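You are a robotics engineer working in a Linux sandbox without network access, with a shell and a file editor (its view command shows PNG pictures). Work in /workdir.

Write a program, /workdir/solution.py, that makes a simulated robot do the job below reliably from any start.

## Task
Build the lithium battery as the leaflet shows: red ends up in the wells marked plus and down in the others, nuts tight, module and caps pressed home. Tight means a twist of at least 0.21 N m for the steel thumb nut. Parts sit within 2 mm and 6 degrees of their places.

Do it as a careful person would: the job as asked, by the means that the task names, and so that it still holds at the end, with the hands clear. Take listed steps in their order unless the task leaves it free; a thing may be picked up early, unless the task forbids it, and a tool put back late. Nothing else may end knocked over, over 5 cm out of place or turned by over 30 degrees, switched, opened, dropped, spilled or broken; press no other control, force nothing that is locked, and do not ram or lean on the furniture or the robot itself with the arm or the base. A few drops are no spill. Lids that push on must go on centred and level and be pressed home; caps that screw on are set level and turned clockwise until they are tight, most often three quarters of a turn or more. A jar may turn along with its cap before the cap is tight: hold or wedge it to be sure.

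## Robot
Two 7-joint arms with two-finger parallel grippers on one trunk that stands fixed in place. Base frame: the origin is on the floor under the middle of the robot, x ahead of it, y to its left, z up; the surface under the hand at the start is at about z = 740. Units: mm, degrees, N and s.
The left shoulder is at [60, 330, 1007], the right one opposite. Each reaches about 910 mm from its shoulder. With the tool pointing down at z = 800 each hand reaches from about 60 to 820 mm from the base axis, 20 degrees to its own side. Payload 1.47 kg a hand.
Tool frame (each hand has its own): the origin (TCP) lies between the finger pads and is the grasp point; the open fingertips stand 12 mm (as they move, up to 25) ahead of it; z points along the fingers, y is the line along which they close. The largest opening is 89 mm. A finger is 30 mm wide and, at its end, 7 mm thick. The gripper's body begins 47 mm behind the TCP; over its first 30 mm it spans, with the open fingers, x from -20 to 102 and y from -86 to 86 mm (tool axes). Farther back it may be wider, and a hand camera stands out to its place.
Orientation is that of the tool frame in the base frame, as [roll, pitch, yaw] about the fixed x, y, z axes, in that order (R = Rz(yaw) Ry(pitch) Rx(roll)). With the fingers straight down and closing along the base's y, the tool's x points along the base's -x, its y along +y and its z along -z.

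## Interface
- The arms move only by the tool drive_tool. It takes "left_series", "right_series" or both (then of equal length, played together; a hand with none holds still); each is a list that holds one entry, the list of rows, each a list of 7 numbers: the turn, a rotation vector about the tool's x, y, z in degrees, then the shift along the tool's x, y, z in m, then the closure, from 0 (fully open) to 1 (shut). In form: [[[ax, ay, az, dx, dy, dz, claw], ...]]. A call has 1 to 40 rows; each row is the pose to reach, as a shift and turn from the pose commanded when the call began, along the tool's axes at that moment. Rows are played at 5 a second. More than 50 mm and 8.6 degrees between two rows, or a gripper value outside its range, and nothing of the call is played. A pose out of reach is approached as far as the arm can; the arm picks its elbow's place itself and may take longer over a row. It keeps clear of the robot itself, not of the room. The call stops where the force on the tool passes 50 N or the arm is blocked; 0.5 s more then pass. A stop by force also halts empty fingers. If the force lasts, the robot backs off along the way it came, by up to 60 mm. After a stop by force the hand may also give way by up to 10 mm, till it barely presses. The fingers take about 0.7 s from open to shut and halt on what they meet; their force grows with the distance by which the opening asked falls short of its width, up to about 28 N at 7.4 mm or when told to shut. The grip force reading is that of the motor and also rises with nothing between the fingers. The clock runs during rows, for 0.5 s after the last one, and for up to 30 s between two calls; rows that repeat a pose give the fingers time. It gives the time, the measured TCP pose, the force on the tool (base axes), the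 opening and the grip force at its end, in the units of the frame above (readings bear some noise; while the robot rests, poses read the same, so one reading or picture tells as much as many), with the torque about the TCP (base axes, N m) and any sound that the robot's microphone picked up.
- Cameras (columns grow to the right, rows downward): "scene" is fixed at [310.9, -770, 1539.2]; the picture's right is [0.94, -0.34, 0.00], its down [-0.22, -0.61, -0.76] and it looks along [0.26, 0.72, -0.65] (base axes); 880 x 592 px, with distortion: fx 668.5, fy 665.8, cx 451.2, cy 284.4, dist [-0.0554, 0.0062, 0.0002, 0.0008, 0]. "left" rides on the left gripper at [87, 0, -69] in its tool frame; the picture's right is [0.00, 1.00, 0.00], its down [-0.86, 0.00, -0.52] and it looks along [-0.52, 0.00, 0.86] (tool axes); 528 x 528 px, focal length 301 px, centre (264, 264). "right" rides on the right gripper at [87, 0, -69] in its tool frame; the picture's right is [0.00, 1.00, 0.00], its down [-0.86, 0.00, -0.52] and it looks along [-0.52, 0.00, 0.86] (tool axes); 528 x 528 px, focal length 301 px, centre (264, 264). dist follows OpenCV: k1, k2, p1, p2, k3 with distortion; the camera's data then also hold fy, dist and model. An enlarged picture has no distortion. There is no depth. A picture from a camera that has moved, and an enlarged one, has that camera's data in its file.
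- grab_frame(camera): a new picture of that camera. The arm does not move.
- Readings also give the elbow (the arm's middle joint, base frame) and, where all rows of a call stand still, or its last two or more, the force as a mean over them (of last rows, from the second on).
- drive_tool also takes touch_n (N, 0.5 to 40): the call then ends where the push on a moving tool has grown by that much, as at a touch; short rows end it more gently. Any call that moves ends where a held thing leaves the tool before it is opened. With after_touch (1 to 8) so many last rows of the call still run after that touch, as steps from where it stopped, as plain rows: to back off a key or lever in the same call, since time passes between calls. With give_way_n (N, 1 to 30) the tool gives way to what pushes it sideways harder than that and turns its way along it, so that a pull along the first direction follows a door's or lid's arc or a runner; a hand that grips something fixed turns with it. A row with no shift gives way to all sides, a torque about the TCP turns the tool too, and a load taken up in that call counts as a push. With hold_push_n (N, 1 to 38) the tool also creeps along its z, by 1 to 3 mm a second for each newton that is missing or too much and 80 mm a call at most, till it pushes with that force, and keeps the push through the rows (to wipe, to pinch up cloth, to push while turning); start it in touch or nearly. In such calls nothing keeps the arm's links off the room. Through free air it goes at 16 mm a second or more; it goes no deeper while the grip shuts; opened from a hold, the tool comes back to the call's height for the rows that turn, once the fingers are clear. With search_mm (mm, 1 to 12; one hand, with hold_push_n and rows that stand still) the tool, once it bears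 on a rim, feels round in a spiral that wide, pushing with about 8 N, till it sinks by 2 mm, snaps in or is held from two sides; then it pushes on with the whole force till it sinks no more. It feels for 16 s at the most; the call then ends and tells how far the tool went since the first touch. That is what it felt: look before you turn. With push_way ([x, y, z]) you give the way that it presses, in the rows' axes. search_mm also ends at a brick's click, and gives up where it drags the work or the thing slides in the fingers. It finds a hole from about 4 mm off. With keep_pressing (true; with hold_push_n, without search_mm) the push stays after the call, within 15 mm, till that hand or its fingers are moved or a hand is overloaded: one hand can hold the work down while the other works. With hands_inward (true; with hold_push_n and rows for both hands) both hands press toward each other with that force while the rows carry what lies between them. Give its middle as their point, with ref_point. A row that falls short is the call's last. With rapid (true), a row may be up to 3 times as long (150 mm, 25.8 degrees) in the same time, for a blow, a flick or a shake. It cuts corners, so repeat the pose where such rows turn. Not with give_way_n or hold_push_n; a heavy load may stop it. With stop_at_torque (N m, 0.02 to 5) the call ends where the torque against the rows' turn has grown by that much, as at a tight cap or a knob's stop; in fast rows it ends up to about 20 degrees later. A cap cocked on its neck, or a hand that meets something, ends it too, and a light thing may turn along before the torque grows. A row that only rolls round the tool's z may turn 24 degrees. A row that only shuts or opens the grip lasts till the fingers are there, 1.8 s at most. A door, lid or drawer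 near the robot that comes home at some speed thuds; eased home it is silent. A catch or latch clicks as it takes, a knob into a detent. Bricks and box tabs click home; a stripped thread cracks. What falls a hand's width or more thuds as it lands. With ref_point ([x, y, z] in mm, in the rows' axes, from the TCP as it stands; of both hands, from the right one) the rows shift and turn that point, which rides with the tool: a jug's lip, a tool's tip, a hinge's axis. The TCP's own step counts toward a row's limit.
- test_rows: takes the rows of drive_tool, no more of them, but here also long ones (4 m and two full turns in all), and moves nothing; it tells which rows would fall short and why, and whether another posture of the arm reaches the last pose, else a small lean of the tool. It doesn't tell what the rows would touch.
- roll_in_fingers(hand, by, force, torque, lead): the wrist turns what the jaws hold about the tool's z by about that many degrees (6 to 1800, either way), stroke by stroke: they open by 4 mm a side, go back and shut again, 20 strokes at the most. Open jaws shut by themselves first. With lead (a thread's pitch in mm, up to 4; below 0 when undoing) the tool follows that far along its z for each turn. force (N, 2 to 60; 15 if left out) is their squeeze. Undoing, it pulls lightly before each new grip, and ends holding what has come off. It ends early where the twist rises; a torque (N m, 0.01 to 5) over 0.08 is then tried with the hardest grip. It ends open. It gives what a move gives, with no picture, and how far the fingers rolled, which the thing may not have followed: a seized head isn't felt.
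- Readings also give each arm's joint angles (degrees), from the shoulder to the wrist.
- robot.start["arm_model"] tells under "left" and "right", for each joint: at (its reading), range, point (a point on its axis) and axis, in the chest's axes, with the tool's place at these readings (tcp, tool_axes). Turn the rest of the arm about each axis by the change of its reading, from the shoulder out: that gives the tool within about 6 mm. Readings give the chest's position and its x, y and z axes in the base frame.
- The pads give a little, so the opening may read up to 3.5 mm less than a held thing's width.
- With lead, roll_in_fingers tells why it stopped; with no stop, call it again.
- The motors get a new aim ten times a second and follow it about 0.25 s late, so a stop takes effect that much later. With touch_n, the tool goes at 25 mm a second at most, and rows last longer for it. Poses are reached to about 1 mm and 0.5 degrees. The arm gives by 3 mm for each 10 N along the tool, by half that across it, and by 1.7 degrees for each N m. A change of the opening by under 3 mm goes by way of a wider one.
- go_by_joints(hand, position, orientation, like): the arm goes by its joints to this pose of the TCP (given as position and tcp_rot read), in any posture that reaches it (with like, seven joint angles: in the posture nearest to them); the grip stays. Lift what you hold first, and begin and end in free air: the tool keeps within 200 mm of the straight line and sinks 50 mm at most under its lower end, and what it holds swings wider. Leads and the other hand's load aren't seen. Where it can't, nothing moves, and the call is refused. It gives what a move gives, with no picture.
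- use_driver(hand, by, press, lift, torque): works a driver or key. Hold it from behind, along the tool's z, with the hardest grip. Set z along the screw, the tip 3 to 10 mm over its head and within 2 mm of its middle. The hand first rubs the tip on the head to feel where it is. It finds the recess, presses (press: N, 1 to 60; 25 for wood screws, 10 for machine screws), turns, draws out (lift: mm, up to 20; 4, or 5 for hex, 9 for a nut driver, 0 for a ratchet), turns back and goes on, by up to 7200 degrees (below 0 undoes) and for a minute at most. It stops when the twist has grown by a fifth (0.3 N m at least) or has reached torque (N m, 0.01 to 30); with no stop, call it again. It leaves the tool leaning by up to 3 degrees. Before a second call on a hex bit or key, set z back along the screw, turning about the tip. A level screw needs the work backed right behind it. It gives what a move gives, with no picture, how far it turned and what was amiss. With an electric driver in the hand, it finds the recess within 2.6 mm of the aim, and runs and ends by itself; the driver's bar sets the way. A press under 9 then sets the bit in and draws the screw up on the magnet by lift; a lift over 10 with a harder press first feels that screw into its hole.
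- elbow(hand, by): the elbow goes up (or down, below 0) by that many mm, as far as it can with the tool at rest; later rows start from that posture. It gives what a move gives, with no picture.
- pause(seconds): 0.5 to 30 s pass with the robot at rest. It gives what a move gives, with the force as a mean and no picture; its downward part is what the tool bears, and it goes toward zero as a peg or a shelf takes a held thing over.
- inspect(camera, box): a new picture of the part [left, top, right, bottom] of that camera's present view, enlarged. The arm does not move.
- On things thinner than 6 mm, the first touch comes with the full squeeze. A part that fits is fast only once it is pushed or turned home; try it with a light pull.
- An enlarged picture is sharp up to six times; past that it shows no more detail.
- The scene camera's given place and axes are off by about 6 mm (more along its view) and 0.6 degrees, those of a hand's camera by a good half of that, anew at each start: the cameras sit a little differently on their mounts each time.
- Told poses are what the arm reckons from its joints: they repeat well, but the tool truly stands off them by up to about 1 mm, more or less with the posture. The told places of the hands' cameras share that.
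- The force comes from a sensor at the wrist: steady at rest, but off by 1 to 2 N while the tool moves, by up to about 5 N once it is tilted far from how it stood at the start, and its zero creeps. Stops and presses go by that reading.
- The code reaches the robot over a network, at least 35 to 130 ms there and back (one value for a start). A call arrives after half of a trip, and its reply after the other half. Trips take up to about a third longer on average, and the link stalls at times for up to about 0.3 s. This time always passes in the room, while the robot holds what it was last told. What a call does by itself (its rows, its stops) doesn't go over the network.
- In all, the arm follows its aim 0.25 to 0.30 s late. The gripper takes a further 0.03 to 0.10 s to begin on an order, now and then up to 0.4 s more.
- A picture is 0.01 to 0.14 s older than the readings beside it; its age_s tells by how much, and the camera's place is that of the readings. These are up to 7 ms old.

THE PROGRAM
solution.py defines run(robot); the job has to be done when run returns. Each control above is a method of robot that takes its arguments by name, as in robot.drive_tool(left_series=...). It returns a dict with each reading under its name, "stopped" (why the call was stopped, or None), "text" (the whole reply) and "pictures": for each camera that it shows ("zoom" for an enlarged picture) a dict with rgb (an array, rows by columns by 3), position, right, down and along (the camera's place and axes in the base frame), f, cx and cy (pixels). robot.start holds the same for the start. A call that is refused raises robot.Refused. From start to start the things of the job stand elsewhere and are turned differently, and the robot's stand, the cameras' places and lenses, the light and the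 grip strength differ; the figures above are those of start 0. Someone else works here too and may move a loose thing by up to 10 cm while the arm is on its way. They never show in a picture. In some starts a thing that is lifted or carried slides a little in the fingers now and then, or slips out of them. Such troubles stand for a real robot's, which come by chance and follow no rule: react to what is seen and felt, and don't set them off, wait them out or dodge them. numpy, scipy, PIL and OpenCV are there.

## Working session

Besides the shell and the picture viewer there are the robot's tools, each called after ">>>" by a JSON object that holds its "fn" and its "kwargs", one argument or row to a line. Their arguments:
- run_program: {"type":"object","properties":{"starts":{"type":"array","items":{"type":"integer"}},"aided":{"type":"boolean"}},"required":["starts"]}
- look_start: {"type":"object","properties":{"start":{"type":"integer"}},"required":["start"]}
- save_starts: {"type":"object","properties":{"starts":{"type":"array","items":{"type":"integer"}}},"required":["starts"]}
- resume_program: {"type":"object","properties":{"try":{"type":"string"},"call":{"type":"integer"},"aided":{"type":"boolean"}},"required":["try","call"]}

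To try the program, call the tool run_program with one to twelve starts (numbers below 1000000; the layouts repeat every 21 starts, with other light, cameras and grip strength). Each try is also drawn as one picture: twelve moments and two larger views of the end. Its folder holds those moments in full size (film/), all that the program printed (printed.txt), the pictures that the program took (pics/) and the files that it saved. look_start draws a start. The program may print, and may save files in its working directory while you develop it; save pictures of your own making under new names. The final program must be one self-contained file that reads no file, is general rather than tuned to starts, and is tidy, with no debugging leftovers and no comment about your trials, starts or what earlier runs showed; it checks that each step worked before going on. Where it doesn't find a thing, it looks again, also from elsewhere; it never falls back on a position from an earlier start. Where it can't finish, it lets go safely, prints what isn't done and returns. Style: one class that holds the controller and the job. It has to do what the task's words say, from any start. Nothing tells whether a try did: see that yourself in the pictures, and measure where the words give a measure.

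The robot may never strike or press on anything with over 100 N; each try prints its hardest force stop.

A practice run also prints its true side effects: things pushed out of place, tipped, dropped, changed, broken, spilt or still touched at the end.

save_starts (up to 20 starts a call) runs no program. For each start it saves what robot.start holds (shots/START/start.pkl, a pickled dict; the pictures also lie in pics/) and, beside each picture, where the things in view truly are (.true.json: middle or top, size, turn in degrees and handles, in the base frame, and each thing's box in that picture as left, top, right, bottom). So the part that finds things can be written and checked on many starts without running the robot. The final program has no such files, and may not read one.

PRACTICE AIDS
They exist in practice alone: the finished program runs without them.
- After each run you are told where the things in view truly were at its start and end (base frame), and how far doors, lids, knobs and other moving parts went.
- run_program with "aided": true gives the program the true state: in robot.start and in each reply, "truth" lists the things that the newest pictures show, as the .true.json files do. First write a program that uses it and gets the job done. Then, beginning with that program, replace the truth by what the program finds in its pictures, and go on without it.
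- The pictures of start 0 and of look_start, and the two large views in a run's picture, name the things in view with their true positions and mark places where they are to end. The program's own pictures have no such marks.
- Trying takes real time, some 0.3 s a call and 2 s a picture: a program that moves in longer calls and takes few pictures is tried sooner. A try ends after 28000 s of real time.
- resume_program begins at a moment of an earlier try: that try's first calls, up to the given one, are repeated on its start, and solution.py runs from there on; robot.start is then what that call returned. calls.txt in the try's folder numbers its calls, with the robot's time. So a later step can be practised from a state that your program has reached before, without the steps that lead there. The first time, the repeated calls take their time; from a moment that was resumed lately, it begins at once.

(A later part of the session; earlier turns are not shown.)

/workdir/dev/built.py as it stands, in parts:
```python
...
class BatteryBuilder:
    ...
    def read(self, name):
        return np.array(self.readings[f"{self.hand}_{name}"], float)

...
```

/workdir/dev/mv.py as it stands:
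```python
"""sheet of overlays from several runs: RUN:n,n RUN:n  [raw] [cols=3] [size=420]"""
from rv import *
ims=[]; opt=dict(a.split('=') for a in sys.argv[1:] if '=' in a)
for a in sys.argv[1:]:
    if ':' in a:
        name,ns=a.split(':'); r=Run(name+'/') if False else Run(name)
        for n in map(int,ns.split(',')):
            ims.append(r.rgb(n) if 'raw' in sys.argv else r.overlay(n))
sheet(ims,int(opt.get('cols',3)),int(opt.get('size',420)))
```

View /workdir/view/a.png

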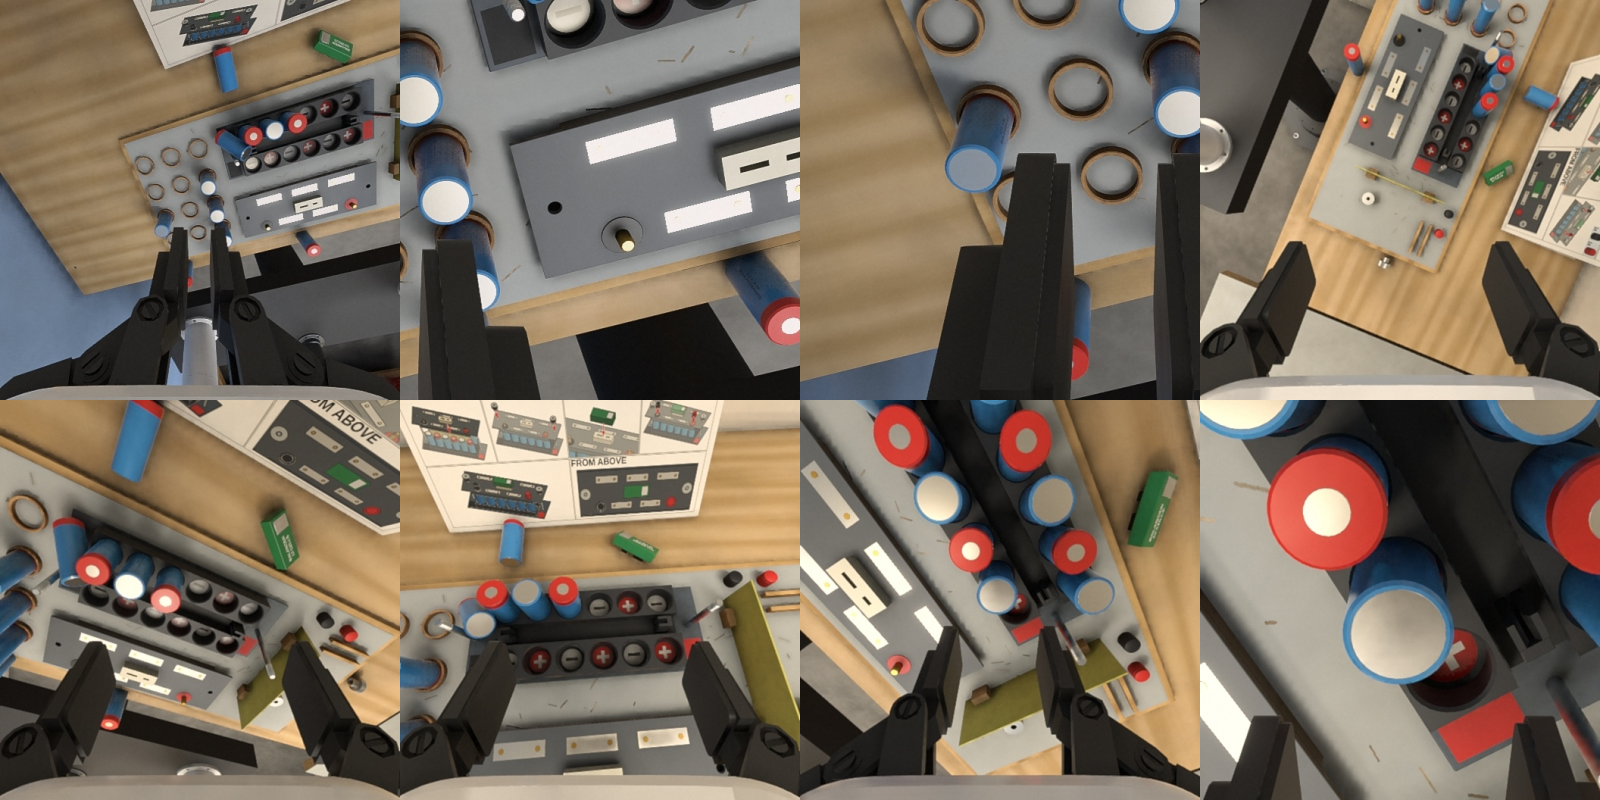

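```bash
cd /workdir; sed -n '440,690p' runs/025_start129/trace.txt | grep -v "go_by" | grep -vE "drive(9|10|11|1[0-9]) .*g(37|36|23|27|26)\." | cut -c1-180 | head -150
```

```text
    search nut+ v[609, 612] 1.1s: [ 610.9 -102.   751. ] [-0.   0.  -2.6] q0.98 n116
EXAMINED nut [ 610.9 -102.   751. ] t0 q0.98
    search nut v[615, 618] 0.8s: [ 369.7 -451.6  751. ] [  -8.2 -179.8    0. ] q0.83 n156
    search nut+ v[615, 618] 1.1s: [ 369.7 -451.6  751. ] [  23.5 -178.5   -0. ] q0.84 n156
EXAMINED nut [ 369.7 -451.6  751. ] t180 q0.84
PLAN nut right final=True cost0.9 [ 611. -102.  751.]->[484.  98. 847.] lean 0/0 w27.2 grip[ 0.  -0.  20.8] 1.4s
  #619 t1302 r drive1 [ 386.5 -490.1  895.9] g36.9 F[-0.4  0.1  0. ] Mz0.02   
    follow nut True q0.93 n106 d[ 0.1 -0.1  0. ] r[-0.  0.  0.] at [ 611.  -102.2  751. ] v[622, 623]
  #624 t1309 r drive3 [ 612.5 -101.8  797.7] g36.9 F[-0.2  0.1  0.5] Mz0.02   
    follow nut False q0.07 n60 d[0. 0. 0.] r[0. 0. 0.] at [ 611.  -102.2  751. ] v[626]
!! RECOVER the nut is not where it was
== recover call 626 t1310 done 26
  #627 t1313 r drive3 [ 610.8 -101.8  908.6] g36.9 F[-0.1 -0.1 -0.1] Mz0.02   
    follow nut False q0.04 n221 d[0. 0. 0.] r[0. 0. 0.] at [ 611.  -102.2  751. ] v[630, 631, 632]
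    follow holder True q0.91 n2212 d[ 0.8  0.3 -0.2] r[-0.   0.  -0.1] at [484.5 -38.7 750.8] v[630, 631, 632]
    search nut v[630, 631, 632] 24.0s: [642.9 -10.6 751. ] [-0.  -0.  -5.2] q0.84 n237
survey {}
    search nut v[661, 664] 0.8s: [642.3 -11.5 751. ] [-0.   0.  -5.2] q0.97 n112
    search nut+ v[661, 664] 1.3s: [642.3 -11.5 751. ] [-0.   0.  -5.2] q0.97 n112
EXAMINED nut [642.3 -11.5 751. ] t0 q0.97
PLAN nut right final=True cost2.4 [642. -11. 751.]->[485.  98. 846.] lean 0/0 w27.2 grip[ 0.  -0.  23.8] 1.3s
    follow nut True q0.88 n106 d[ 0.3 -0.1  0. ] r[-0. -0.  0.] at [642.6 -11.6 751. ] v[667, 668]
  #669 t1403 r drive3 [643.5 -11.5 797.1] g36.9 F[-0.3  0.2 -0.1] Mz0.02   
    follow nut True q0.95 n60 d[0.3 0.3 0. ] r[-0. -0.  0.] at [642.9 -11.3 751. ] v[671]
  #672 t1407 r drive6 [643.3 -11.4 774.7] g36.9 F[-0.3  0.2 -0.3] Mz0.03 {'touch_n': 4}  
  #673 t1409 r drive1 [643.3 -11.4 774.8] g27.2 F[-0.4  0.1 -0.2] Mz0.02   
  #674 t1410 r drive4 [642.9 -11.6 919.6] g27.2 F[-0.3  0.3 -0.7] Mz0.03   
    follow nut True q0.92 n81 d[ 0.6  0.2 -0.1] r[-0.2 -0.6 -0. ] at [485.7  98.8 903.4] v[677, 678]
    follow holder True q0.97 n319 d[-0.4  0.3 -0.1] r[-0.   0.   0.1] at [484.2 -38.4 750.9] v[677, 678]
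  #679 t1416 r drive1 [484.8  99.  892. ] g27.2 F[-0.5  0.4 -1. ] Mz0.03   
    follow nut True q0.91 n81 d[ 0.1 -0.  -0. ] r[ 0.  -0.1  0. ] at [484.8  99.2 868.1] v[681, 682]
    follow holder True q0.95 n218 d[-0.1 -0.1 -0. ] r[-0. -0. -0.] at [484.1 -38.5 751. ] v[681, 682]
  #683 t1421 r drive8 [485.   97.8 876.7] g27.2 F[-0.2 -0.2 -0.2] Mz0.02 {'touch_n': 4} STOP stopped in row 8 (right hand): the force on the to 
  #684 t1439 r drive6 [484.7  97.6 875.8] g26.8 F[-1.2  0.5  6.7] Mz0.03 {'hold_push_n': 5, 'search_mm': 3}  the right tool went since the first touch: [-0.2, -0.1, -1.0]
  #685 t1440 r drive1 [484.7  97.6 875.8] g26.8 F[-0.6  1.5  4. ] Mz0.02   
  #686 t1447 r drive31 [484.   98.6 874.5] g26.8 F[-0.9  6.3  0.5] Mz0.05 {'hold_push_n': 2}  
  #688 t1453 r drive1 [485.8  95.8 873.7] g37.2 F[-0.5  0.6 -0.3] Mz0.03   
  #691 t1463 r drive1 [486.2  95.7 873. ] g36.4 F[-0.5  0.  -0.1] Mz0.03   
  #692 t1464 r drive1 [486.1  97.  873.4] g27.2 F[ 1.2  3.4 -0.3] Mz0.04   
  #694 t1468 r drive1 [486.7  95.4 873.4] g36.4 F[-0.5  0.  -0.5] Mz0.02   
  #695 t1469 r drive2 [487.2  95.1 917.6] g36.4 F[-0.3  0.1 -0.7] Mz0.03   
== run_down  call 695 t1469 done 27
    follow holder True q0.83 n637 d[ 0.1 -0.6 -0.1] r[-0.1  0.  -0. ] at [484.1 -39.  750.9] v[698, 699, 702]
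    follow lid True q0.91 n564 d[ 0.1 -0.2 -0.3] r[-0. -0.  0.] at [484.3 -39.1 821.5] v[698, 699, 702]
    follow nut True q0.96 n212 d[-0.1 -0.3  2.5] r[ 0.1  0.1 -0. ] at [484.2  97.9 851.8] v[698, 699, 702]
GAUGE [484.19  97.89 851.84] gap 5.94
  #704 t1484 r drive1 [484.2  98.6 891.9] g36.4 F[-0.9  0.3  0. ] Mz0.03   
  #705 t1486 r drive5 [483.9  98.3 874.2] g36.4 F[-0.4  0.1 -0.3] Mz0.03 {'touch_n': 4}  
  #716 t1522 r drive11 [483.9  97.8 869.8] g28.1 F[-0.3  0.1 -0.4] Mz0.00   
  #718 t1528 r drive4 [484.   98.  869.8] g28.1 F[-0.3  0.2 -0.4] Mz0.06   
  #719 t1530 r drive4 [484.2  97.7 869.8] g37.2 F[-0.6 -0.4 -0.4] Mz0.03   
  #720 t1531 r drive2 [484.4  97.7 915.2] g37.2 F[-0.6 -0.4 -0.7] Mz0.03   
    follow holder True q0.97 n629 d[-0.1  0.  -0.1] r[-0.  0.  0.] at [484.1 -39.  750.9] v[723, 724, 727]
    follow lid True q0.91 n554 d[ 0.  -0.  -0.2] r[-0.1 -0.  -0. ] at [484.1 -39.  821.7] v[723, 724, 727]
    follow nut True q0.96 n232 d[-0.  -0.2 -2.6] r[0.1 0.1 0. ] at [484.1  97.9 847. ] v[723, 724, 727]
GAUGE [484.11  97.86 847.  ] gap 0.88
== bring nut call 728 t1544 done 28
PLAN nut left final=False cost26.4 [ 369. -451.  751.]->[519. 411. 753.] lean 60/30 w27.2 grip[-8.8 -0.  21.3] 32.0s
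  #732 t1587 l drive1 [ 500.1  346.5 1239.5] g37.6 F[0.4 0.7 0. ] Mz0.00   
    follow nut True q0.90 n152 d[ 2.   1.1 -0. ] r[-0.  0. -0.] at [ 371.4 -450.3  751. ] v[735, 736]
  #737 t1594 l drive3 [ 377.  -437.9  798.4] g37.6 F[0.8 1.  0.9] Mz-0.08   
    follow nut True q0.94 n76 d[ 0.3 -0.1 -0. ] r[-0.  0. -0.] at [ 371.7 -450.5  751. ] v[739]
  #740 t1598 l drive7 [ 374.9 -437.   769.3] g37.6 F[ 0.7  1.2 -0.5] Mz-0.07 {'touch_n': 4}  
  #741 t1599 l drive1 [ 375.  -436.9  769.4] g28.1 F[ 0.9  1.1 -0.3] Mz-0.10   
  #742 t1600 l drive4 [ 375.7 -437.1  914. ] g28.1 F[ 0.6  1.2 -0.9] Mz-0.05   
    follow nut True q0.71 n61 d[-0.6  1.  -0.8] r[-0.1 -0.1 -0. ] at [518.6 412.7 897.7] v[745]
  #746 t1609 l drive3 [507.4 423.7 782.9] g27.6 F[ 0.7  0.8 -0.9] Mz-0.08   
  #747 t1611 l drive5 [506.8 424.1 769.3] g27.6 F[0.5 1.3 0.2] Mz-0.07 {'touch_n': 4} STOP stopped in row 5 (left hand): the force on the too 
  #748 t1612 l drive1 [506.2 423.1 769.3] g37.2 F[ 0.6  0.6 -0.3] Mz-0.07   
  #749 t1614 l drive4 [506.1 422.7 913.4] g37.2 F[ 0.4  0.8 -0.2] Mz-0.09   
    search nut v[752, 755] 0.8s: [522.2 411.9 753.5] [ 35.  85. -35.] q0.81 n142
    search nut+ v[752, 755] 0.9s: [522.2 411.9 753.5] [ 35.1  84.9 -35.1] q0.81 n142
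EXAMINED nut [522.2 411.9 753.5] t90 q0.81
PLAN nut left final=False cost11.1 [522. 412. 753.]->[ 385. -429.  751.] lean 37/52 w27.2 grip[-5.2 -0.  25.5] 3.1s
    follow nut True q0.91 n128 d[ 0.2  0.1 -0. ] r[-0.  -0.  -1.2] at [522.4 412.  753.5] v[758, 759]
  #760 t1634 l drive3 [536.2 398.  804.8] g37.2 F[ 0.9  1.1 -0.1] Mz0.15   
    follow nut True q0.79 n52 d[-0.1 -0.1  0. ] r[0.  0.  0.2] at [522.3 411.9 753.5] v[762]
  #763 t1638 l drive8 [535.9 397.2 770.1] g37.2 F[ 0.6  0.8 -0.4] Mz0.12 {'touch_n': 4}  
  #764 t1639 l drive1 [535.8 397.  770.2] g27.2 F[ 0.2  1.  -0.3] Mz0.14   
  #765 drive_tool TROUBLE the nut slipped out of the fingers :: 
!! RECOVER the nut slipped out of the fingers
== recover call 765 t1641 done 28
  #766 t1642 l drive1 [536.3 396.8 915.4] g12.0 F[ 0.1  0.7 -0.5] Mz0.07   
    follow holder True q0.90 n2279 d[ 0.4  0.1 -0.1] r[-0.  -0.  -0.1] at [484.5 -38.9 750.9] v[769, 770, 771]
    search nut v[769, 770, 771] 27.0s: [487.  106.7 868.5] [ 0.  -0.  10.5] q0.63 n258
survey {}
    search nut v[800, 803] 2.4s: 
    search nut+ v[800, 803] 3.4s: 
    search nut v[800, 803, 806] 5.1s: 
    search nut+ v[800, 803, 806] 7.1s: 
!! RECOVER the nut is not where it was
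== recover call 812 t1734 done 28
    follow holder True q0.93 n1993 d[ 0.1 -0.2 -0.2] r[ 0. -0. -0.] at [484.6 -39.1 750.8] v[815, 816, 817]
    search nut v[815, 816, 817] 23.3s: [486.7 387.7 751. ] [ -24.6 -178.3   -0. ] q0.74 n310
survey {}
    search nut v[846, 849] 0.7s: [487.1 387.5 751. ] [  16.4 -179.2    0. ] q0.94 n156
    search nut+ v[846, 849] 1.0s: [487.1 387.5 751. ] [ -12.3 -179.6    0. ] q0.92 n156
EXAMINED nut [487.1 387.5 751. ] t180 q0.94
PLAN nut right final=False cost26.1 [487. 388. 751.]->[ 385. -429.  753.] lean 60/30 w27.2 grip[-8.8 -0.  21.3] 36.3s
  #854 t1876 r drive1 [ 500.1 -346.  1240. ] g37.2 F[-0.4 -0.2 -0.1] Mz0.03   
    follow nut True q0.94 n152 d[-0.8 -0.  -0. ] r[ 0. -0. -0.] at [486.3 387.5 751. ] v[857, 858]
  #859 t1884 r drive3 [473.4 380.6 795.6] g37.2 F[-0.3 -1.5 -0.7] Mz0.18   
    follow nut True q0.90 n76 d[ 0.2 -0.2 -0. ] r[0. 0. 0.] at [486.5 387.3 751. ] v[861]
  #862 t1888 r drive8 [473.5 381.6 769.1] g37.2 F[ 0.  -1.2  0.5] Mz0.16 {'touch_n': 4}  
  #863 t1889 r drive1 [473.7 381.6 769.3] g27.2 F[ 0.1 -1.1  0.3] Mz0.15   
  #864 t1891 r drive4 [473.5 381.1 913.8] g27.2 F[-0.1 -1.1  0. ] Mz0.14   
    follow nut True q0.77 n61 d[ 0.1 -0.2  0.1] r[-0.3  0.   0. ] at [ 385.  -429.2  898.1] v[867]
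  #868 t1899 r drive3 [ 384.6 -410.8  785.6] g27.2 F[-0.1 -0.1 -0.2] Mz0.03   
  #869 t1902 r drive6 [ 385.8 -410.1  769.1] g27.2 F[-0.6 -0.1  0.1] Mz0.04 {'touch_n': 4} STOP stopped in row 6 (right hand): the force on the to 
  #870 t1903 r drive1 [ 385.1 -411.3  769.6] g37.2 F[-0.2 -0.1  0.2] Mz0.04   
  #871 t1905 r drive4 [ 383.5 -411.4  913.3] g37.2 F[-0.4 -0.1  0.1] Mz0.05   
    search nut v[874, 877] 0.8s: [ 385.3 -428.9  753.5] [ 69.3  69.3 -69.3] q0.88 n139
    search nut+ v[874, 877] 1.0s: [ 385.3 -428.9  753.5] [ 69.6  69.1 -69.6] q0.88 n139
EXAMINED nut [ 385.3 -428.9  753.5] t90 q0.88
PLAN nut right final=False cost11.6 [ 385. -429.  753.]->[429. 411. 751.] lean 37/52 w27.2 grip[-5.2 -0.  25.5] 5.4s
    follow nut True q0.90 n128 d[ 0.1  0.3 -0. ] r[-0.   0.  -0.3] at [ 385.4 -428.6  753.5] v[880, 881]
  #882 t1927 r drive3 [ 385.5 -448.4  804. ] g37.2 F[-0.5 -1.1  0. ] Mz-0.04   
    follow nut True q0.88 n52 d[-0.1  0.7  0. ] r[-0.  -0.   1.3] at [ 385.3 -427.8  753.5] v[884]
  #885 t1932 r drive8 [ 385.5 -448.2  770.5] g37.2 F[-0.5 -0.6  0.5] Mz-0.02 {'touch_n': 4}  
  #886 t1933 r drive1 [ 385.2 -448.   770.5] g26.8 F[-0.5 -0.6  0.2] Mz-0.03   
  #887 t1934 r drive4 [ 385.1 -447.3  915.4] g26.8 F[-0.3 -0.2 -0.2] Mz0.00   
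    follow nut True q0.84 n31 d[0.1 0.1 0.1] r[-0.1 -0.   0. ] at [429.6 410.6 896.1] v[890]
  #891 drive_tool TROUBLE the nut slipped out of the fingers :: 
!! RECOVER the nut slipped out of the fingers
== recover call 891 t1944 done 28
  #892 t1946 r drive1 [434.9 394.4 785.2] g12.0 F[-1.  -0.6  0.2] Mz-0.12   
  #893 t1947 r drive4 [435.9 393.6 909.3] g12.0 F[-0.9 -0.2 -0.5] Mz-0.09   
    follow holder True q0.91 n2481 d[-0.2  0.4 -0.1] r[-0.   0.   0.1] at [484.4 -38.6 750.9] v[896, 897, 898]
    search nut v[896, 897, 898] 27.6s: [315.4 170.2 759.8] [ 23.2  41.3 -60.7] q0.67 n246
survey {}
    search nut v[927, 930] 1.1s: 
    search nut+ v[927, 930] 1.7s: [320.  162.3 763.6] [ 63.   41.7 -98.9] q0.45 n135
    search nut v[927, 930, 933] 2.9s: 
    search nut+ v[927, 930, 933] 3.8s: 
!! RECOVER the nut is not where it was
== recover call 939 t2040 done 28
    follow holder True q0.93 n2135 d[ 0.1 -0.1 -0.2] r[-0.   0.1  0. ] at [484.5 -38.8 750.8] v[942, 943, 944]
    search nut v[942, 943, 944] 21.4s: [ 193.8 -248.8  752.6] [  96.7    0.1 -151.7] q0.81 n156
survey {}
    search nut v[972, 975] 1.0s: 
    search nut+ v[972, 975] 1.5s: 
    search nut v[972, 975, 978] 1.7s: 
    search nut+ v[972, 975, 978] 3.0s: 
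!! RECOVER the nut is not where it was
== recover call 984 t2128 done 28
  #985 t2135 r drive2 [ 190.8 -246.8  948.3] g12.0 F[-1.  -0.4 -0.3] Mz-0.02   
    follow holder True q0.91 n2481 d[-0.2 -0.  -0.2] r[-0.  -0.  -0.1] at [484.3 -38.8 750.8] v[988, 989, 990]
    search nut v[988, 989, 990] 25.8s: [193.9 -34.  752.6] [  96.6    0.2 -151.6] q0.55 n367
survey {}
== end call 1016 t2192 done 28
```

```bash
cd /workdir; sed -n '404,470p' runs/025_start140/trace.txt | grep -v "go_by" | cut -c1-170; echo; sed -n '250,262p' runs/025_start137/trace.txt | cut -c1-170; echo; sed -n '660,700p' runs/025_start134/trace.txt | cut -c1-170
```

```text
== bring divider call 560 t1122 done 24
PLAN divider left final=True cost1.5 [ 421. -238.  784.]->[485. -37. 799.] lean 0/0 w2 grip[ 0.  -0.  37.4] 0.5s
  #561 t1126 l drive1 [ 452.3 -138.4  910.4] g10.0 F[ 0.7  1.  -0.2] Mz0.03   
    follow divider True q0.96 n108 d[-1.1  1.1 -0. ] r[-0.  -0.   0.3] at [ 419.6 -236.5  784.1] v[564, 565]
  #566 t1133 l drive3 [ 420.2 -236.9  852.8] g10.0 F[0.9 0.5 0.2] Mz0.02   
    follow divider True q0.96 n62 d[-0.  -0.6  0. ] r[0. 0. 0.] at [ 419.6 -237.   784.1] v[568]
  #569 t1138 l drive8 [ 419.5 -236.4  821.1] g10.0 F[0.8 0.9 0. ] Mz0.01 {'touch_n': 4}  
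  #570 t1139 l drive1 [ 419.4 -236.8  821.2] g1.9 F[ 0.9 -0.2 -0.1] Mz-0.05   
  #571 drive_tool TROUBLE the divider slipped out of the fingers :: 
!! RECOVER the divider slipped out of the fingers
== recover call 571 t1141 done 24
  #572 t1142 l drive1 [ 419.3 -236.4  955.1] g11.8 F[ 0.7  0.7 -0.1] Mz0.01   
    follow holder True q0.82 n3208 d[-0.1 -0.4 -0. ] r[0.1 0.1 0.2] at [485.3 -36.9 751. ] v[575, 576, 577]
    search divider v[575, 576, 577] 7.4s: [ 421.8 -238.   784. ] [ 0.  -0.  89.9] q0.48 n421
survey {}
PLAN divider left final=True cost3.0 [ 422. -238.  784.]->[485. -37. 799.] lean 0/0 w2 grip[ 0.  -0.  37.4] 0.4s
  #603 t1190 l drive1 [ 500.2  346.9 1239.9] g9.2 F[0.7 1.1 0.1] Mz0.01   
    follow divider True q0.89 n148 d[-0.5 -1.7 -0. ] r[0.  0.  0.2] at [ 421.3 -239.7  784. ] v[606, 607]
  #608 t1198 l drive3 [ 421.1 -240.   852.8] g8.9 F[0.6 0.8 0.5] Mz0.02   
    follow divider True q0.96 n46 d[ 0.  -0.1  0. ] r[ 0.  0. -0.] at [ 421.3 -239.8  784. ] v[610]
  #611 t1202 l drive8 [ 421.  -239.6  821.3] g9.2 F[0.7 1.2 0.1] Mz0.01 {'touch_n': 4}  
  #612 t1203 l drive1 [ 421.1 -238.6  821.3] g1.9 F[0.9 3.5 0.7] Mz0.04   
  #613 t1205 l drive4 [ 420.8 -238.8  956.3] g1.9 F[ 0.8  1.1 -0.2] Mz0.02   
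    follow divider True q0.80 n32 d[ 0.  0. -0.] r[ 0.3  0.  -0. ] at [485.3 -37.1 918.4] v[616, 617]
    follow holder True q0.85 n774 d[-0.  -0.4  0. ] r[ 0.1  0.  -0.1] at [485.3 -37.3 751. ] v[616, 617]
  #618 t1212 l drive2 [485.3 -37.8 880.6] g1.9 F[ 0.9  0.7 -0.5] Mz0.01   
    follow divider False q0.50 n60 d[0. 0. 0.] r[0. 0. 0.] at [485.  -37.7 843.2] v[620, 621]
    follow divider True q0.64 n66 d[-0.   0.2 -3.1] r[ 6.8  0.  -0. ] at [485.  -37.5 840.1] v[620, 621]
    follow holder True q0.90 n488 d[ 0.4 -0.1  0. ] r[ 0.  0. -0.] at [485.7 -37.4 751. ] v[620, 621]
  #622 t1216 l drive6 [485.5 -34.  862.9] g1.9 F[ 0.4  0.9 -0.3] Mz0.04 {'touch_n': 4}  
  #623 t1219 l drive10 [485.2 -33.4 854.9] g1.9 F[ 0.8  1.1 -0.6] Mz0.00   
  #624 t1220 l drive5 [485.9 -33.2 847.1] g1.9 F[ 0.2  1.4 -0.7] Mz0.04 {'touch_n': 7} STOP stopped in row 4 (left hand): the force on the too 
  #625 t1221 l drive1 [485.  -32.2 882.9] g1.9 F[ 0.6  1.2 -0.8] Mz0.01   
    follow divider True q0.89 n36 d[ 0.  0. -0.] r[ 0.3 -0.   0. ] at [485.  -36.9 843. ] v[627, 628]
    follow holder True q0.87 n524 d[-0.3  0.  -0. ] r[ 0.  0. -0.] at [485.4 -37.4 751. ] v[627, 628]
  #629 t1226 l drive5 [485.2 -33.9 861.9] g1.9 F[ 0.8  0.9 -0.5] Mz0.01 {'touch_n': 4}  
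  #630 t1228 l drive10 [485.4 -33.4 854.1] g1.9 F[ 0.7  1.  -0.6] Mz0.01   
  #631 t1230 l drive5 [485.6 -33.8 846.1] g1.9 F[ 0.3  0.8 -1.1] Mz0.03 {'touch_n': 7} STOP stopped in row 5 (left hand): the force on the too 
  #632 t1232 l drive1 [485.  -31.  882.3] g1.9 F[ 0.4  1.  -0.6] Mz0.01   
    follow divider False q0.56 n66 d[0. 0. 0.] r[0. 0. 0.] at [484.9 -36.  842.5] v[634, 635]
    follow divider True q0.72 n74 d[-0.   0.5 -5.2] r[13.  -0.1 -0. ] at [484.9 -35.6 837.2] v[634, 635]
    follow holder True q0.87 n522 d[ 0.3 -0.1 -0. ] r[0. 0. 0.] at [485.7 -37.5 751. ] v[634, 635]
  #636 t1236 l drive7 [486.1 -23.2 865.7] g1.9 F[-0.8  1.2  0. ] Mz0.11 {'touch_n': 4}  
  #637 t1240 l drive11 [486.2 -23.8 861.1] g1.9 F[-2.2  0.3  5.5] Mz0.20   
  #638 t1242 l drive5 [485.5 -25.6 842.6] g1.9 F[0.1 1.1 0.4] Mz0.05 {'touch_n': 7} STOP stopped in row 5 (left hand): the force on the too 
  #639 t1244 l drive1 [485.5 -25.6 842.7] g9.6 F[0.9 1.  0.3] Mz-0.03   
  #640 t1245 l drive2 [485.7 -24.6 913.7] g10.0 F[ 0.7  0.9 -0.6] Mz-0.02   
    follow holder True q0.92 n584 d[-0.1  0.4 -0. ] r[ 0.1  0.  -0. ] at [485.6 -37.  751. ] v[642, 643]
    follow divider True q0.81 n102 d[ 0.4 -0.8  0. ] r[0.  0.1 0.1] at [486. -38. 793.] v[642, 643]
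== bring lid call 643 t1246 done 25
PLAN lid left final=True cost0.8 [325. -38. 751.]->[486. -37. 822.] lean 0/0 w60 grip[ 0.   0.  35.8] 0.2s
  #644 t1249 l drive1 [485.6 -25.  913.4] g69.9 F[ 1.1  1.  -0.4] Mz-0.04   
    follow lid True q0.96 n868 d[ 0.4  0.9 -0. ] r[ 0. -0.  0.] at [324.9 -36.7 750.8] v[647, 648]
  #649 t1258 l drive3 [324.9 -37.3 807. ] g69.9 F[ 1.   1.2 -0.1] Mz0.01   
    follow lid True q0.93 n265 d[-0.1 -0.3 -0. ] r[ 0. -0.  0.] at [324.8 -37.  750.8] v[651]
  #652 t1262 l drive6 [325.1 -36.8 786.6] g69.9 F[1.1 1.  0.1] Mz0.02 {'touch_n': 4}  
  #653 t1264 l drive1 [325.1 -36.  787.1] g59.9 F[ 1.1  0.6 -0.2] Mz0.02   

  #358 t749 r go_by [321.5 247.9 953.4] g42.0 F[ 0.1 -0.2 -0.2] Mz0.00   
    follow cell True q0.82 n166 d[ 0.2 -0.5 -0. ] r[-0.  0.  0.] at [317.5 257.7 775. ] v[360, 361]
  #362 t754 r drive3 [320.4 248.3 843.9] g42.0 F[0.1 0.1 0. ] Mz0.00   
    follow cell True q0.91 n83 d[ 0.1 -0.1 -0. ] r[-0.  0. -0.] at [317.6 257.6 775. ] v[364]
  #365 t758 r drive9 [320.2 248.3 808.5] g42.0 F[ 0.2  0.  -0.2] Mz0.00 {'touch_n': 4}  
  #366 t760 r drive1 [320.3 248.4 809. ] g32.0 F[ 0.2 -0.2 -0.8] Mz0.00   
  #367 drive_tool TROUBLE the cell slipped out of the fingers :: 
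!! RECOVER the cell slipped out of the fingers
== recover call 367 t762 done 19
  #368 t763 r drive1 [320.9 248.6 954.4] g12.0 F[ 0.6 -0.3 -0.3] Mz0.00   heard: thud
  #369 t766 r go_by [ 551.3 -209.5 1173.4] g12.0 F[ 0.4  0.3 -0.3] Mz0.01   
  #376 t775 r go_by [ 564.8 -311.  1172.7] g12.0 F[ 0.5  0.  -0.4] Mz-0.01   
  #383 t782 r go_by [ 500.3 -346.2 1239.9] g12.0 F[ 0.2 -0.4 -0.7] Mz0.00   

  #826 t1608 r drive1 [451.7  59.  894.3] g19.6 F[ 1.4 -0.2  0.6] Mz0.03   
    follow black cap False q0.58 n32 d[0. 0. 0.] r[0. 0. 0.] at [452.9  58.5 870.8] v[828, 829]
    follow black cap True q0.90 n28 d[ 4.1 -0.1  3.9] r[-0.   0.8  0. ] at [457.1  58.5 874.8] v[828, 829]
    follow holder True q0.91 n231 d[-0.  -0.1 -0.1] r[-0.1 -0.   0. ] at [485.9 -39.8 750.9] v[828, 829]
  #830 t1612 r drive12 [446.8  58.7 882. ] g19.6 F[ 1.3 -0.1  0.6] Mz0.02 {'touch_n': 4} STOP stopped in row 7 (right hand): the force on the to 
  #831 t1614 r drive13 [447.2  59.4 882. ] g19.6 F[ 1.3 -0.4  0.8] Mz0.02 {'touch_n': 8} STOP stopped in row 5 (right hand): the force on the to 
  #832 t1615 r drive1 [447.3  57.3 889.5] g19.6 F[ 1.3 -0.1  0.1] Mz0.02   
    follow black cap False q0.53 n29 d[0. 0. 0.] r[0. 0. 0.] at [453.1  57.3 871.2] v[834, 835]
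    follow black cap True q0.93 n27 d[5.3 0.  4.5] r[ 0.   2.6 -0. ] at [458.4  57.3 875.7] v[834, 835]
    follow holder True q0.93 n224 d[ 0.   0.2 -0.1] r[-0.1 -0.  -0. ] at [485.9 -39.6 750.9] v[834, 835]
  #836 t1619 r drive13 [440.7  58.  881.6] g19.6 F[1.5 0.  0.6] Mz0.03 {'touch_n': 4} STOP stopped in row 6 (right hand): the force on the to 
  #837 t1621 r drive16 [440.9  58.2 881.5] g19.6 F[ 1.3 -0.3  1.1] Mz0.02 {'touch_n': 8} STOP stopped in row 5 (right hand): the force on the to 
  #838 t1622 r drive1 [442.3  58.8 884.9] g19.6 F[ 1.1 -0.3  0.1] Mz0.02   
    follow black cap False q0.43 n27 d[0. 0. 0.] r[0. 0. 0.] at [454.1  58.6 871.2] v[840, 841]
    follow black cap True q0.83 n23 d[ 8.9 -0.1  8.9] r[-0.   3.4 -0. ] at [463.   58.5 880.2] v[840, 841]
    follow holder True q0.95 n223 d[-0.1 -0.2 -0.1] r[-0.1 -0.   0. ] at [485.7 -39.8 750.9] v[840, 841]
  #842 t1626 r drive14 [438.7  58.9 881.1] g19.6 F[1.  0.  0.8] Mz0.02 {'touch_n': 4} STOP stopped in row 4 (right hand): the force on the to 
  #843 t1628 r drive23 [439.   58.7 880.8] g19.6 F[1.4 0.  1.1] Mz0.02 {'touch_n': 8} STOP stopped in row 6 (right hand): the force on the to 
  #844 t1629 r drive1 [435.5  58.9 879.4] g19.6 F[ 2.9 -0.3  6.1] Mz0.03   
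    follow black cap False q0.47 n21 d[0. 0. 0.] r[0. 0. 0.] at [455.2  58.6 875.8] v[846, 847]
    follow black cap True q0.90 n20 d[ 8.5 -0.   9.3] r[ 0.   2.4 -0. ] at [463.7  58.6 885.1] v[846, 847]
    follow holder True q0.98 n225 d[-0.2  0.1 -0.1] r[-0.1 -0.  -0. ] at [485.5 -39.7 750.9] v[846, 847]
  #848 t1634 r drive15 [421.7  59.1 864. ] g19.2 F[ 0.7 -0.6  1.1] Mz0.03 {'touch_n': 4} STOP stopped in row 8 (right hand): the force on the to 
  #849 t1636 r drive18 [421.8  58.7 864. ] g19.2 F[ 0.6 -0.4  1.2] Mz0.03 {'touch_n': 8} STOP stopped in row 5 (right hand): the force on the to 
  #850 t1637 r drive1 [422.7  58.3 864.3] g19.2 F[0.6 0.1 0.6] Mz0.04   
    follow black cap False q0.33 n20 d[0. 0. 0.] r[0. 0. 0.] at [452.   58.  871.7] v[852, 853]
    follow black cap True q0.86 n20 d[ 5.9 -0.1  7.5] r[-0.  -0.9 -0. ] at [457.9  57.9 879.3] v[852, 853]
    follow holder True q0.98 n195 d[-0.1  0.1 -0.1] r[-0. -0.  0.] at [485.5 -39.6 750.9] v[852, 853]
  #854 t1640 r drive13 [422.8  58.5 864.4] g19.2 F[ 0.2 -0.2  1. ] Mz0.03 {'touch_n': 4} STOP stopped in row 3 (right hand): the force on the to 
  #855 t1642 r drive23 [422.9  58.9 864.3] g19.2 F[ 0.5 -0.3  1.2] Mz0.03 {'touch_n': 8} STOP stopped in row 5 (right hand): the force on the to 
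  #856 t1643 r drive1 [420.2  60.1 862.8] g19.2 F[ 2.5 -1.9  8.7] Mz0.01   
    follow black cap True q1.00 n20 d[ 0.2 -0.  -0.1] r[-0.  -0.1 -0. ] at [454.4  60.3 876.8] v[858, 859]
    follow holder True q0.98 n202 d[-0.1 -0.1 -0.1] r[-0.1 -0.   0. ] at [485.4 -39.6 750.9] v[858, 859]
  #860 t1646 r drive11 [417.7  60.4 860.6] g19.2 F[ 1.3 -0.4  0.1] Mz0.02 {'touch_n': 4} STOP stopped in row 4 (right hand): the force on the to 
  #861 t1648 r drive21 [417.5  61.  860.4] g19.2 F[ 0.8 -0.4  0.9] Mz0.03 {'touch_n': 8} STOP stopped in row 6 (right hand): the force on the to 
!! RECOVER the black cap does not go into its place
== recover call 861 t1648 done 34
  #862 t1650 r drive2 [418.5  60.2 911.8] g19.2 F[ 1.3 -0.3  0.3] Mz0.02   
  #863 t1653 r drive17 [417.9  59.5 860.4] g19.2 F[ 0.4 -0.6  0.6] Mz0.02 {'touch_n': 4} STOP stopped in row 7 (right hand): the force on the to 
  #864 t1654 r drive1 [418.5  60.3 860.7] g29.5 F[ 1.1 -0.6  0.3] Mz0.02   
  #865 t1656 r drive2 [419.1  60.8 911.6] g29.5 F[ 1.3 -0.5 -0.2] Mz0.03   
```

```bash
cd /workdir; sed -n '645,660p' runs/025_start134/trace.txt | cut -c1-170; cd dev; python3 mv.py 025_140:616,620,621,634,642,643 025_134:824,825,829,835 cols=5 size=400
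```

```text
    search black cap v[807, 810] 0.6s: [ 246.4 -341.4  761. ] [  0.   -0.  -19.6] q1.00 n64
    search black cap+ v[807, 810] 0.6s: [ 246.4 -341.4  761. ] [ 0. -0.  0.] q1.00 n64
EXAMINED black cap [ 246.4 -341.4  761. ] t0 q1.00
PLAN black cap right final=True cost1.1 [ 246. -341.  761.]->[453.  59. 846.] lean 15/15 w19.7 grip[ 7.8 -0.  21.6] 1.4s
  #811 t1589 r drive1 [ 275.8 -370.7  905.5] g30.0 F[ 1.4 -0.2  0.3] Mz0.02   
  #812 t1592 r go_by [ 244.5 -341.2  917.7] g30.0 F[1.4 0.1 0.1] Mz0.03   
    follow black cap True q1.00 n64 d[ 0.2 -0.1  0. ] r[-0. -0. -0.] at [ 246.7 -341.5  761. ] v[814, 815]
  #816 t1595 r drive3 [ 244.5 -341.4  808.5] g30.0 F[ 1.3 -0.1  0.5] Mz0.02   
    follow black cap True q0.84 n32 d[-0.3  0.3  0. ] r[ 0. -0. -0.] at [ 246.3 -341.2  761. ] v[818]
  #819 t1599 r drive7 [ 244.9 -341.5  783.8] g30.0 F[ 1.1 -0.1  0.3] Mz0.03 {'touch_n': 4}  
  #820 t1600 r drive1 [ 244.4 -341.5  783.8] g19.6 F[ 1.2 -0.2  0.2] Mz0.03   
  #821 t1602 r drive4 [ 244.2 -341.7  917.6] g19.6 F[ 1.5 -0.2  0.1] Mz0.03   
  #822 t1604 r go_by [450.3  59.9 919.3] g19.6 F[ 0.5 -0.4  0.6] Mz0.02   
    follow black cap True q1.00 n31 d[-0.7 -0.1  0.2] r[-0.  0.  0.] at [452.1  58.6 896.1] v[824, 825]
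    follow holder True q0.95 n246 d[ 0.  -0.3 -0. ] r[-0.1 -0.  -0. ] at [485.9 -39.7 751. ] v[824, 825]
  #826 t1608 r drive1 [451.7  59.  894.3] g19.6 F[ 1.4 -0.2  0.6] Mz0.03   
```

View /workdir/view/a.png

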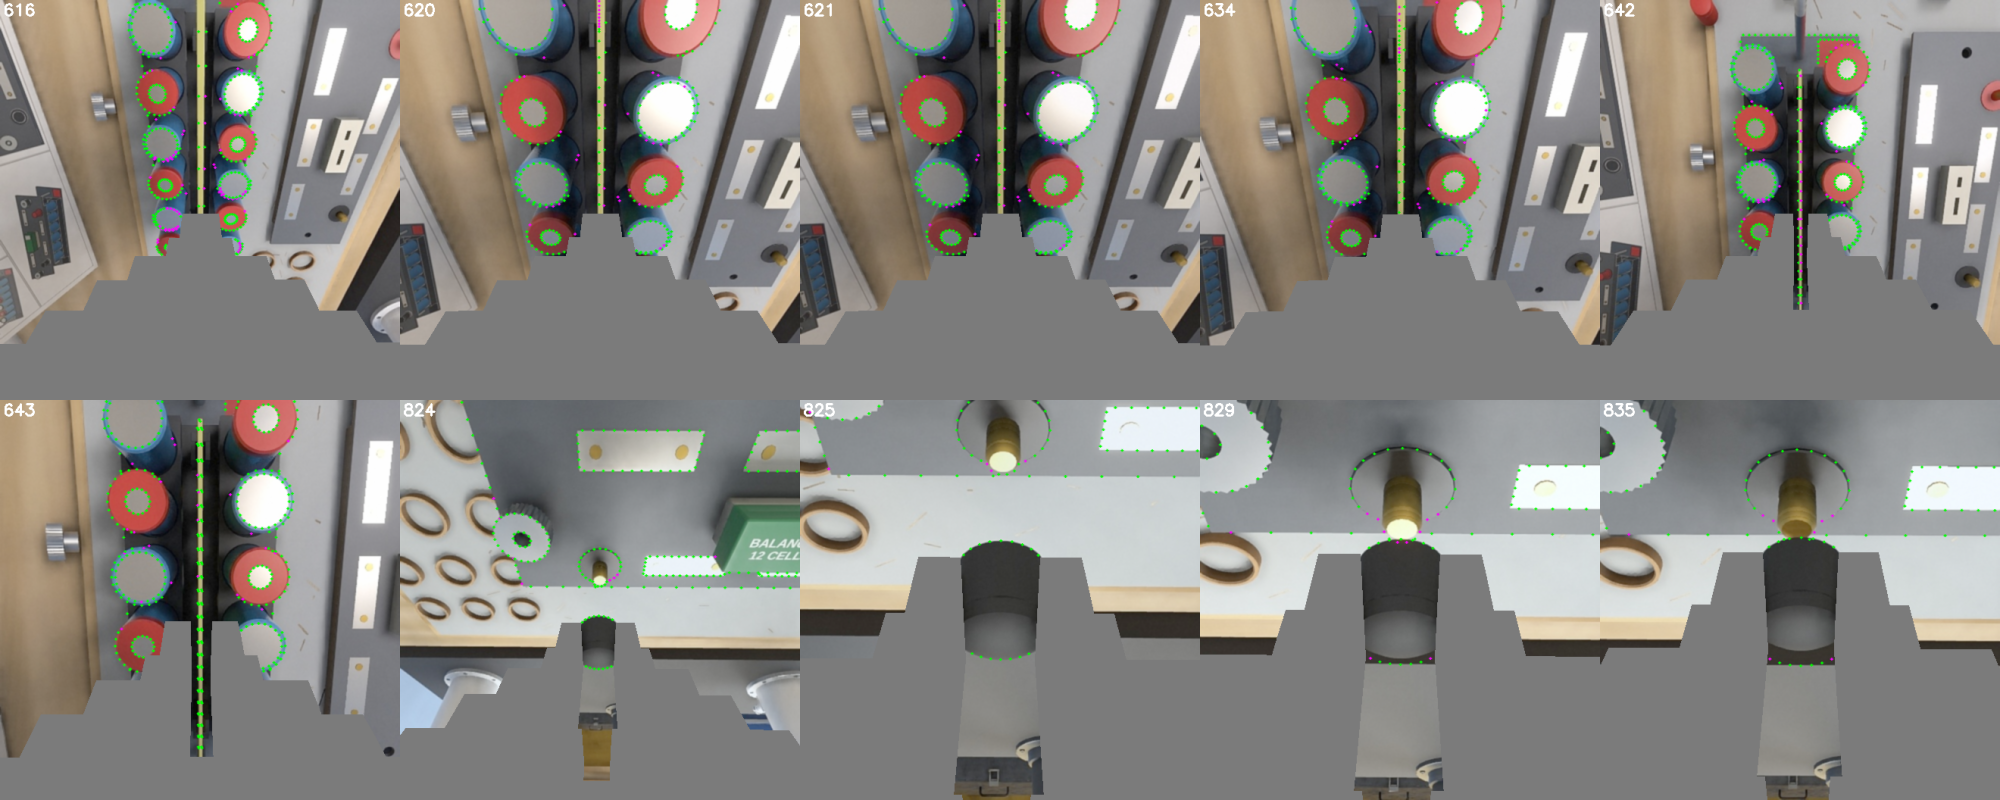

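```bash
cd /workdir; python3 - <<'EOF'
import glob,re
for d in sorted(glob.glob('runs/02*')):
    try: L=open(d+'/trace.txt').read().split('\n')
    except: continue
    for i,l in enumerate(L[:-1]):
        m=re.match(r'\s+follow (.*?) False (q\S+ n\S+).*v(\[.*\])',l); n=re.match(r'\s+follow (.*?) (True|False) (q\S+ n\S+) (d\[.*?\]) (r\[.*?\]) at (\[.*?\]) v(\[.*\])',L[i+1])
        if m and n and m[1]==n[1] and m[3]==n[7] and 'False' not in L[i-1] and float(n[6].strip('[]').split()[2])>815 :
            print(d[5:],m[1],m[2],'->',n[2],n[3],re.sub(' +',' ',n[4]+n[5]),n[6].split()[-1],n[7])
EOF
```

```text
021_start0 cell q0.68 n94 -> False q0.67 n93 d[0. 0. 0.]r[0. 0. 0.] ] [163, 164]
021_start1 cell q0.65 n70 -> False q0.64 n69 d[0. 0. 0.]r[0. 0. 0.] ] [72, 73]
021_start1 cell q0.67 n72 -> False q0.67 n71 d[0. 0. 0.]r[0. 0. 0.] 828.5] [76, 77]
021_start1 divider q0.66 n74 -> False q0.56 n72 d[0. 0. 0.]r[0. 0. 0.] 917.9] [386, 387]
021_start1 divider q0.59 n74 -> False q0.48 n74 d[0. 0. 0.]r[0. 0. 0.] 843.4] [390, 391]
021_start10 divider q0.67 n78 -> False q0.69 n76 d[0. 0. 0.]r[0. 0. 0.] 917.2] [363, 364]
021_start10 divider q0.63 n38 -> False q0.72 n76 d[0. 0. 0.]r[0. 0. 0.] 842.5] [367, 368]
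021_start12 cell q0.66 n96 -> False q0.67 n96 d[0. 0. 0.]r[0. 0. 0.] 919.9] [161, 162]
021_start2 cell q0.62 n89 -> True q0.94 n93 d[-0.2 0.1 -4.5]r[ 0. -0.4 0. ] 822.7] [77, 78]
021_start2 cell q0.70 n130 -> True q0.84 n135 d[ 0.8 1. -2.8]r[-0.4 -0.1 0. ] 917.3] [293, 294]
021_start4 cell q0.70 n84 -> False q0.71 n85 d[0. 0. 0.]r[0. 0. 0.] 919.9] [117, 118]
021_start4 cell q0.33 n120 -> True q0.81 n115 d[ 2.1 3.2 11.1]r[0.2 0.2 0. ] 930.6] [298, 299]
021_start6 cell q0.64 n57 -> True q0.96 n57 d[ 0.2 0.3 -3.9]r[ 1.1 -0. 0.1] 897.3] [392]
021_start6 cell q0.64 n41 -> True q0.88 n41 d[-2. 1.7 0.8]r[-1. -0.6 -0. ] 920.6] [415]
021_start6 divider q0.64 n38 -> False q0.66 n34 d[0. 0. 0.]r[0. 0. 0.] 918.2] [453, 454]
021_start6 divider q0.64 n38 -> False q0.62 n34 d[0. 0. 0.]r[0. 0. 0.] ] [457, 458]
021_start9 cell q0.67 n98 -> False q0.69 n99 d[0. 0. 0.]r[0. 0. 0.] 920.2] [168, 169]
021_start9 divider q0.06 n74 -> False q0.07 n74 d[0. 0. 0.]r[0. 0. 0.] 917.7] [449, 450]
021_start9 divider q0.08 n74 -> False q0.06 n72 d[0. 0. 0.]r[0. 0. 0.] 842.8] [453, 454]
021_start9 divider q0.46 n72 -> True q0.93 n56 d[-0.5 3.5 7. ]r[1.5 1.6 0.1] 924.8] [615, 616]
023_start13 module q0.66 n110 -> False q0.67 n110 d[0. 0. 0.]r[0. 0. 0.] 903.4] [199, 200]
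023_start14 nut q0.46 n57 -> False q0.46 n57 d[0. 0. 0.]r[0. 0. 0.] 896.2] [192]
025_start126 divider q0.59 n74 -> False q0.52 n72 d[0. 0. 0.]r[0. 0. 0.] 842.9] [596, 597]
025_start129 divider q0.32 n76 -> False q0.29 n72 d[0. 0. 0.]r[0. 0. 0.] 917.8] [568, 569]
025_start129 divider q0.43 n74 -> False q0.44 n70 d[0. 0. 0.]r[0. 0. 0.] 843.1] [572, 573]
025_start131 cell q0.55 n95 -> True q0.91 n99 d[ 0.3 -1.5 -4.1]r[ 0.3 -0.5 -0. ] 915.6] [248, 249]
025_start131 cell q0.69 n140 -> True q0.82 n160 d[ 0.1 7.6 -4.5]r[-9.7 0.2 -0. ] 822.7] [495, 496]
025_start131 cell q0.36 n121 -> True q0.72 n116 d[-2.2 -3.4 1.4]r[-7.9 6. -0.1] 921.5] [602, 603]
025_start131 cell q0.62 n114 -> False q0.68 n117 d[0. 0. 0.]r[0. 0. 0.] 827.2] [606, 607]
025_start133 nut q0.60 n24 -> False q0.59 n24 d[0. 0. 0.]r[0. 0. 0.] 895.1] [519]
025_start134 black cap q0.58 n32 -> True q0.90 n28 d[ 4.1 -0.1 3.9]r[-0. 0.8 0. ] 874.8] [828, 829]
025_start134 black cap q0.53 n29 -> True q0.93 n27 d[5.3 0. 4.5]r[ 0. 2.6 -0. ] 875.7] [834, 835]
025_start134 black cap q0.43 n27 -> True q0.83 n23 d[ 8.9 -0.1 8.9]r[-0. 3.4 -0. ] 880.2] [840, 841]
025_start134 black cap q0.47 n21 -> True q0.90 n20 d[ 8.5 -0. 9.3]r[ 0. 2.4 -0. ] 885.1] [846, 847]
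025_start134 black cap q0.33 n20 -> True q0.86 n20 d[ 5.9 -0.1 7.5]r[-0. -0.9 -0. ] 879.3] [852, 853]
025_start134 black cap q0.47 n64 -> True q0.52 n64 d[-2.7 3.4 -1.3]r[-1.5 -2.1 -0. ] 845.2] [905, 906]
025_start140 divider q0.50 n60 -> True q0.64 n66 d[-0. 0.2 -3.1]r[ 6.8 0. -0. ] 840.1] [620, 621]
025_start140 divider q0.56 n66 -> True q0.72 n74 d[-0. 0.5 -5.2]r[13. -0.1 -0. ] 837.2] [634, 635]
025_start140 lid q0.29 n824 -> False q0.34 n728 d[0. 0. 0.]r[0. 0. 0.] 822.1] [740, 741]
025_start140 lid q0.29 n787 -> False q0.34 n773 d[0. 0. 0.]r[0. 0. 0.] ] [838, 839]
025_start140 lid q0.29 n784 -> False q0.34 n778 d[0. 0. 0.]r[0. 0. 0.] ] [973, 974]
025_start143 cell q0.64 n117 -> False q0.63 n117 d[0. 0. 0.]r[0. 0. 0.] 919.8] [211, 212]
025_start143 divider q0.60 n38 -> False q0.67 n34 d[0. 0. 0.]r[0. 0. 0.] 918.1] [452, 453]
025_start143 divider q0.58 n38 -> False q0.67 n34 d[0. 0. 0.]r[0. 0. 0.] ] [456, 457]
025_start144 cell q0.64 n41 -> False q0.73 n41 d[0. 0. 0.]r[0. 0. 0.] 919.7] [405]
025_start144 divider q0.59 n32 -> False q0.65 n28 d[0. 0. 0.]r[0. 0. 0.] ] [448, 449]
025_start144 divider q0.63 n32 -> False q0.68 n28 d[0. 0. 0.]r[0. 0. 0.] ] [452, 453]
025_start146 divider q0.62 n42 -> False q0.68 n36 d[0. 0. 0.]r[0. 0. 0.] ] [388, 389]
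025_start146 divider q0.60 n42 -> False q0.66 n38 d[0. 0. 0.]r[0. 0. 0.] 842.9] [392, 393]
```

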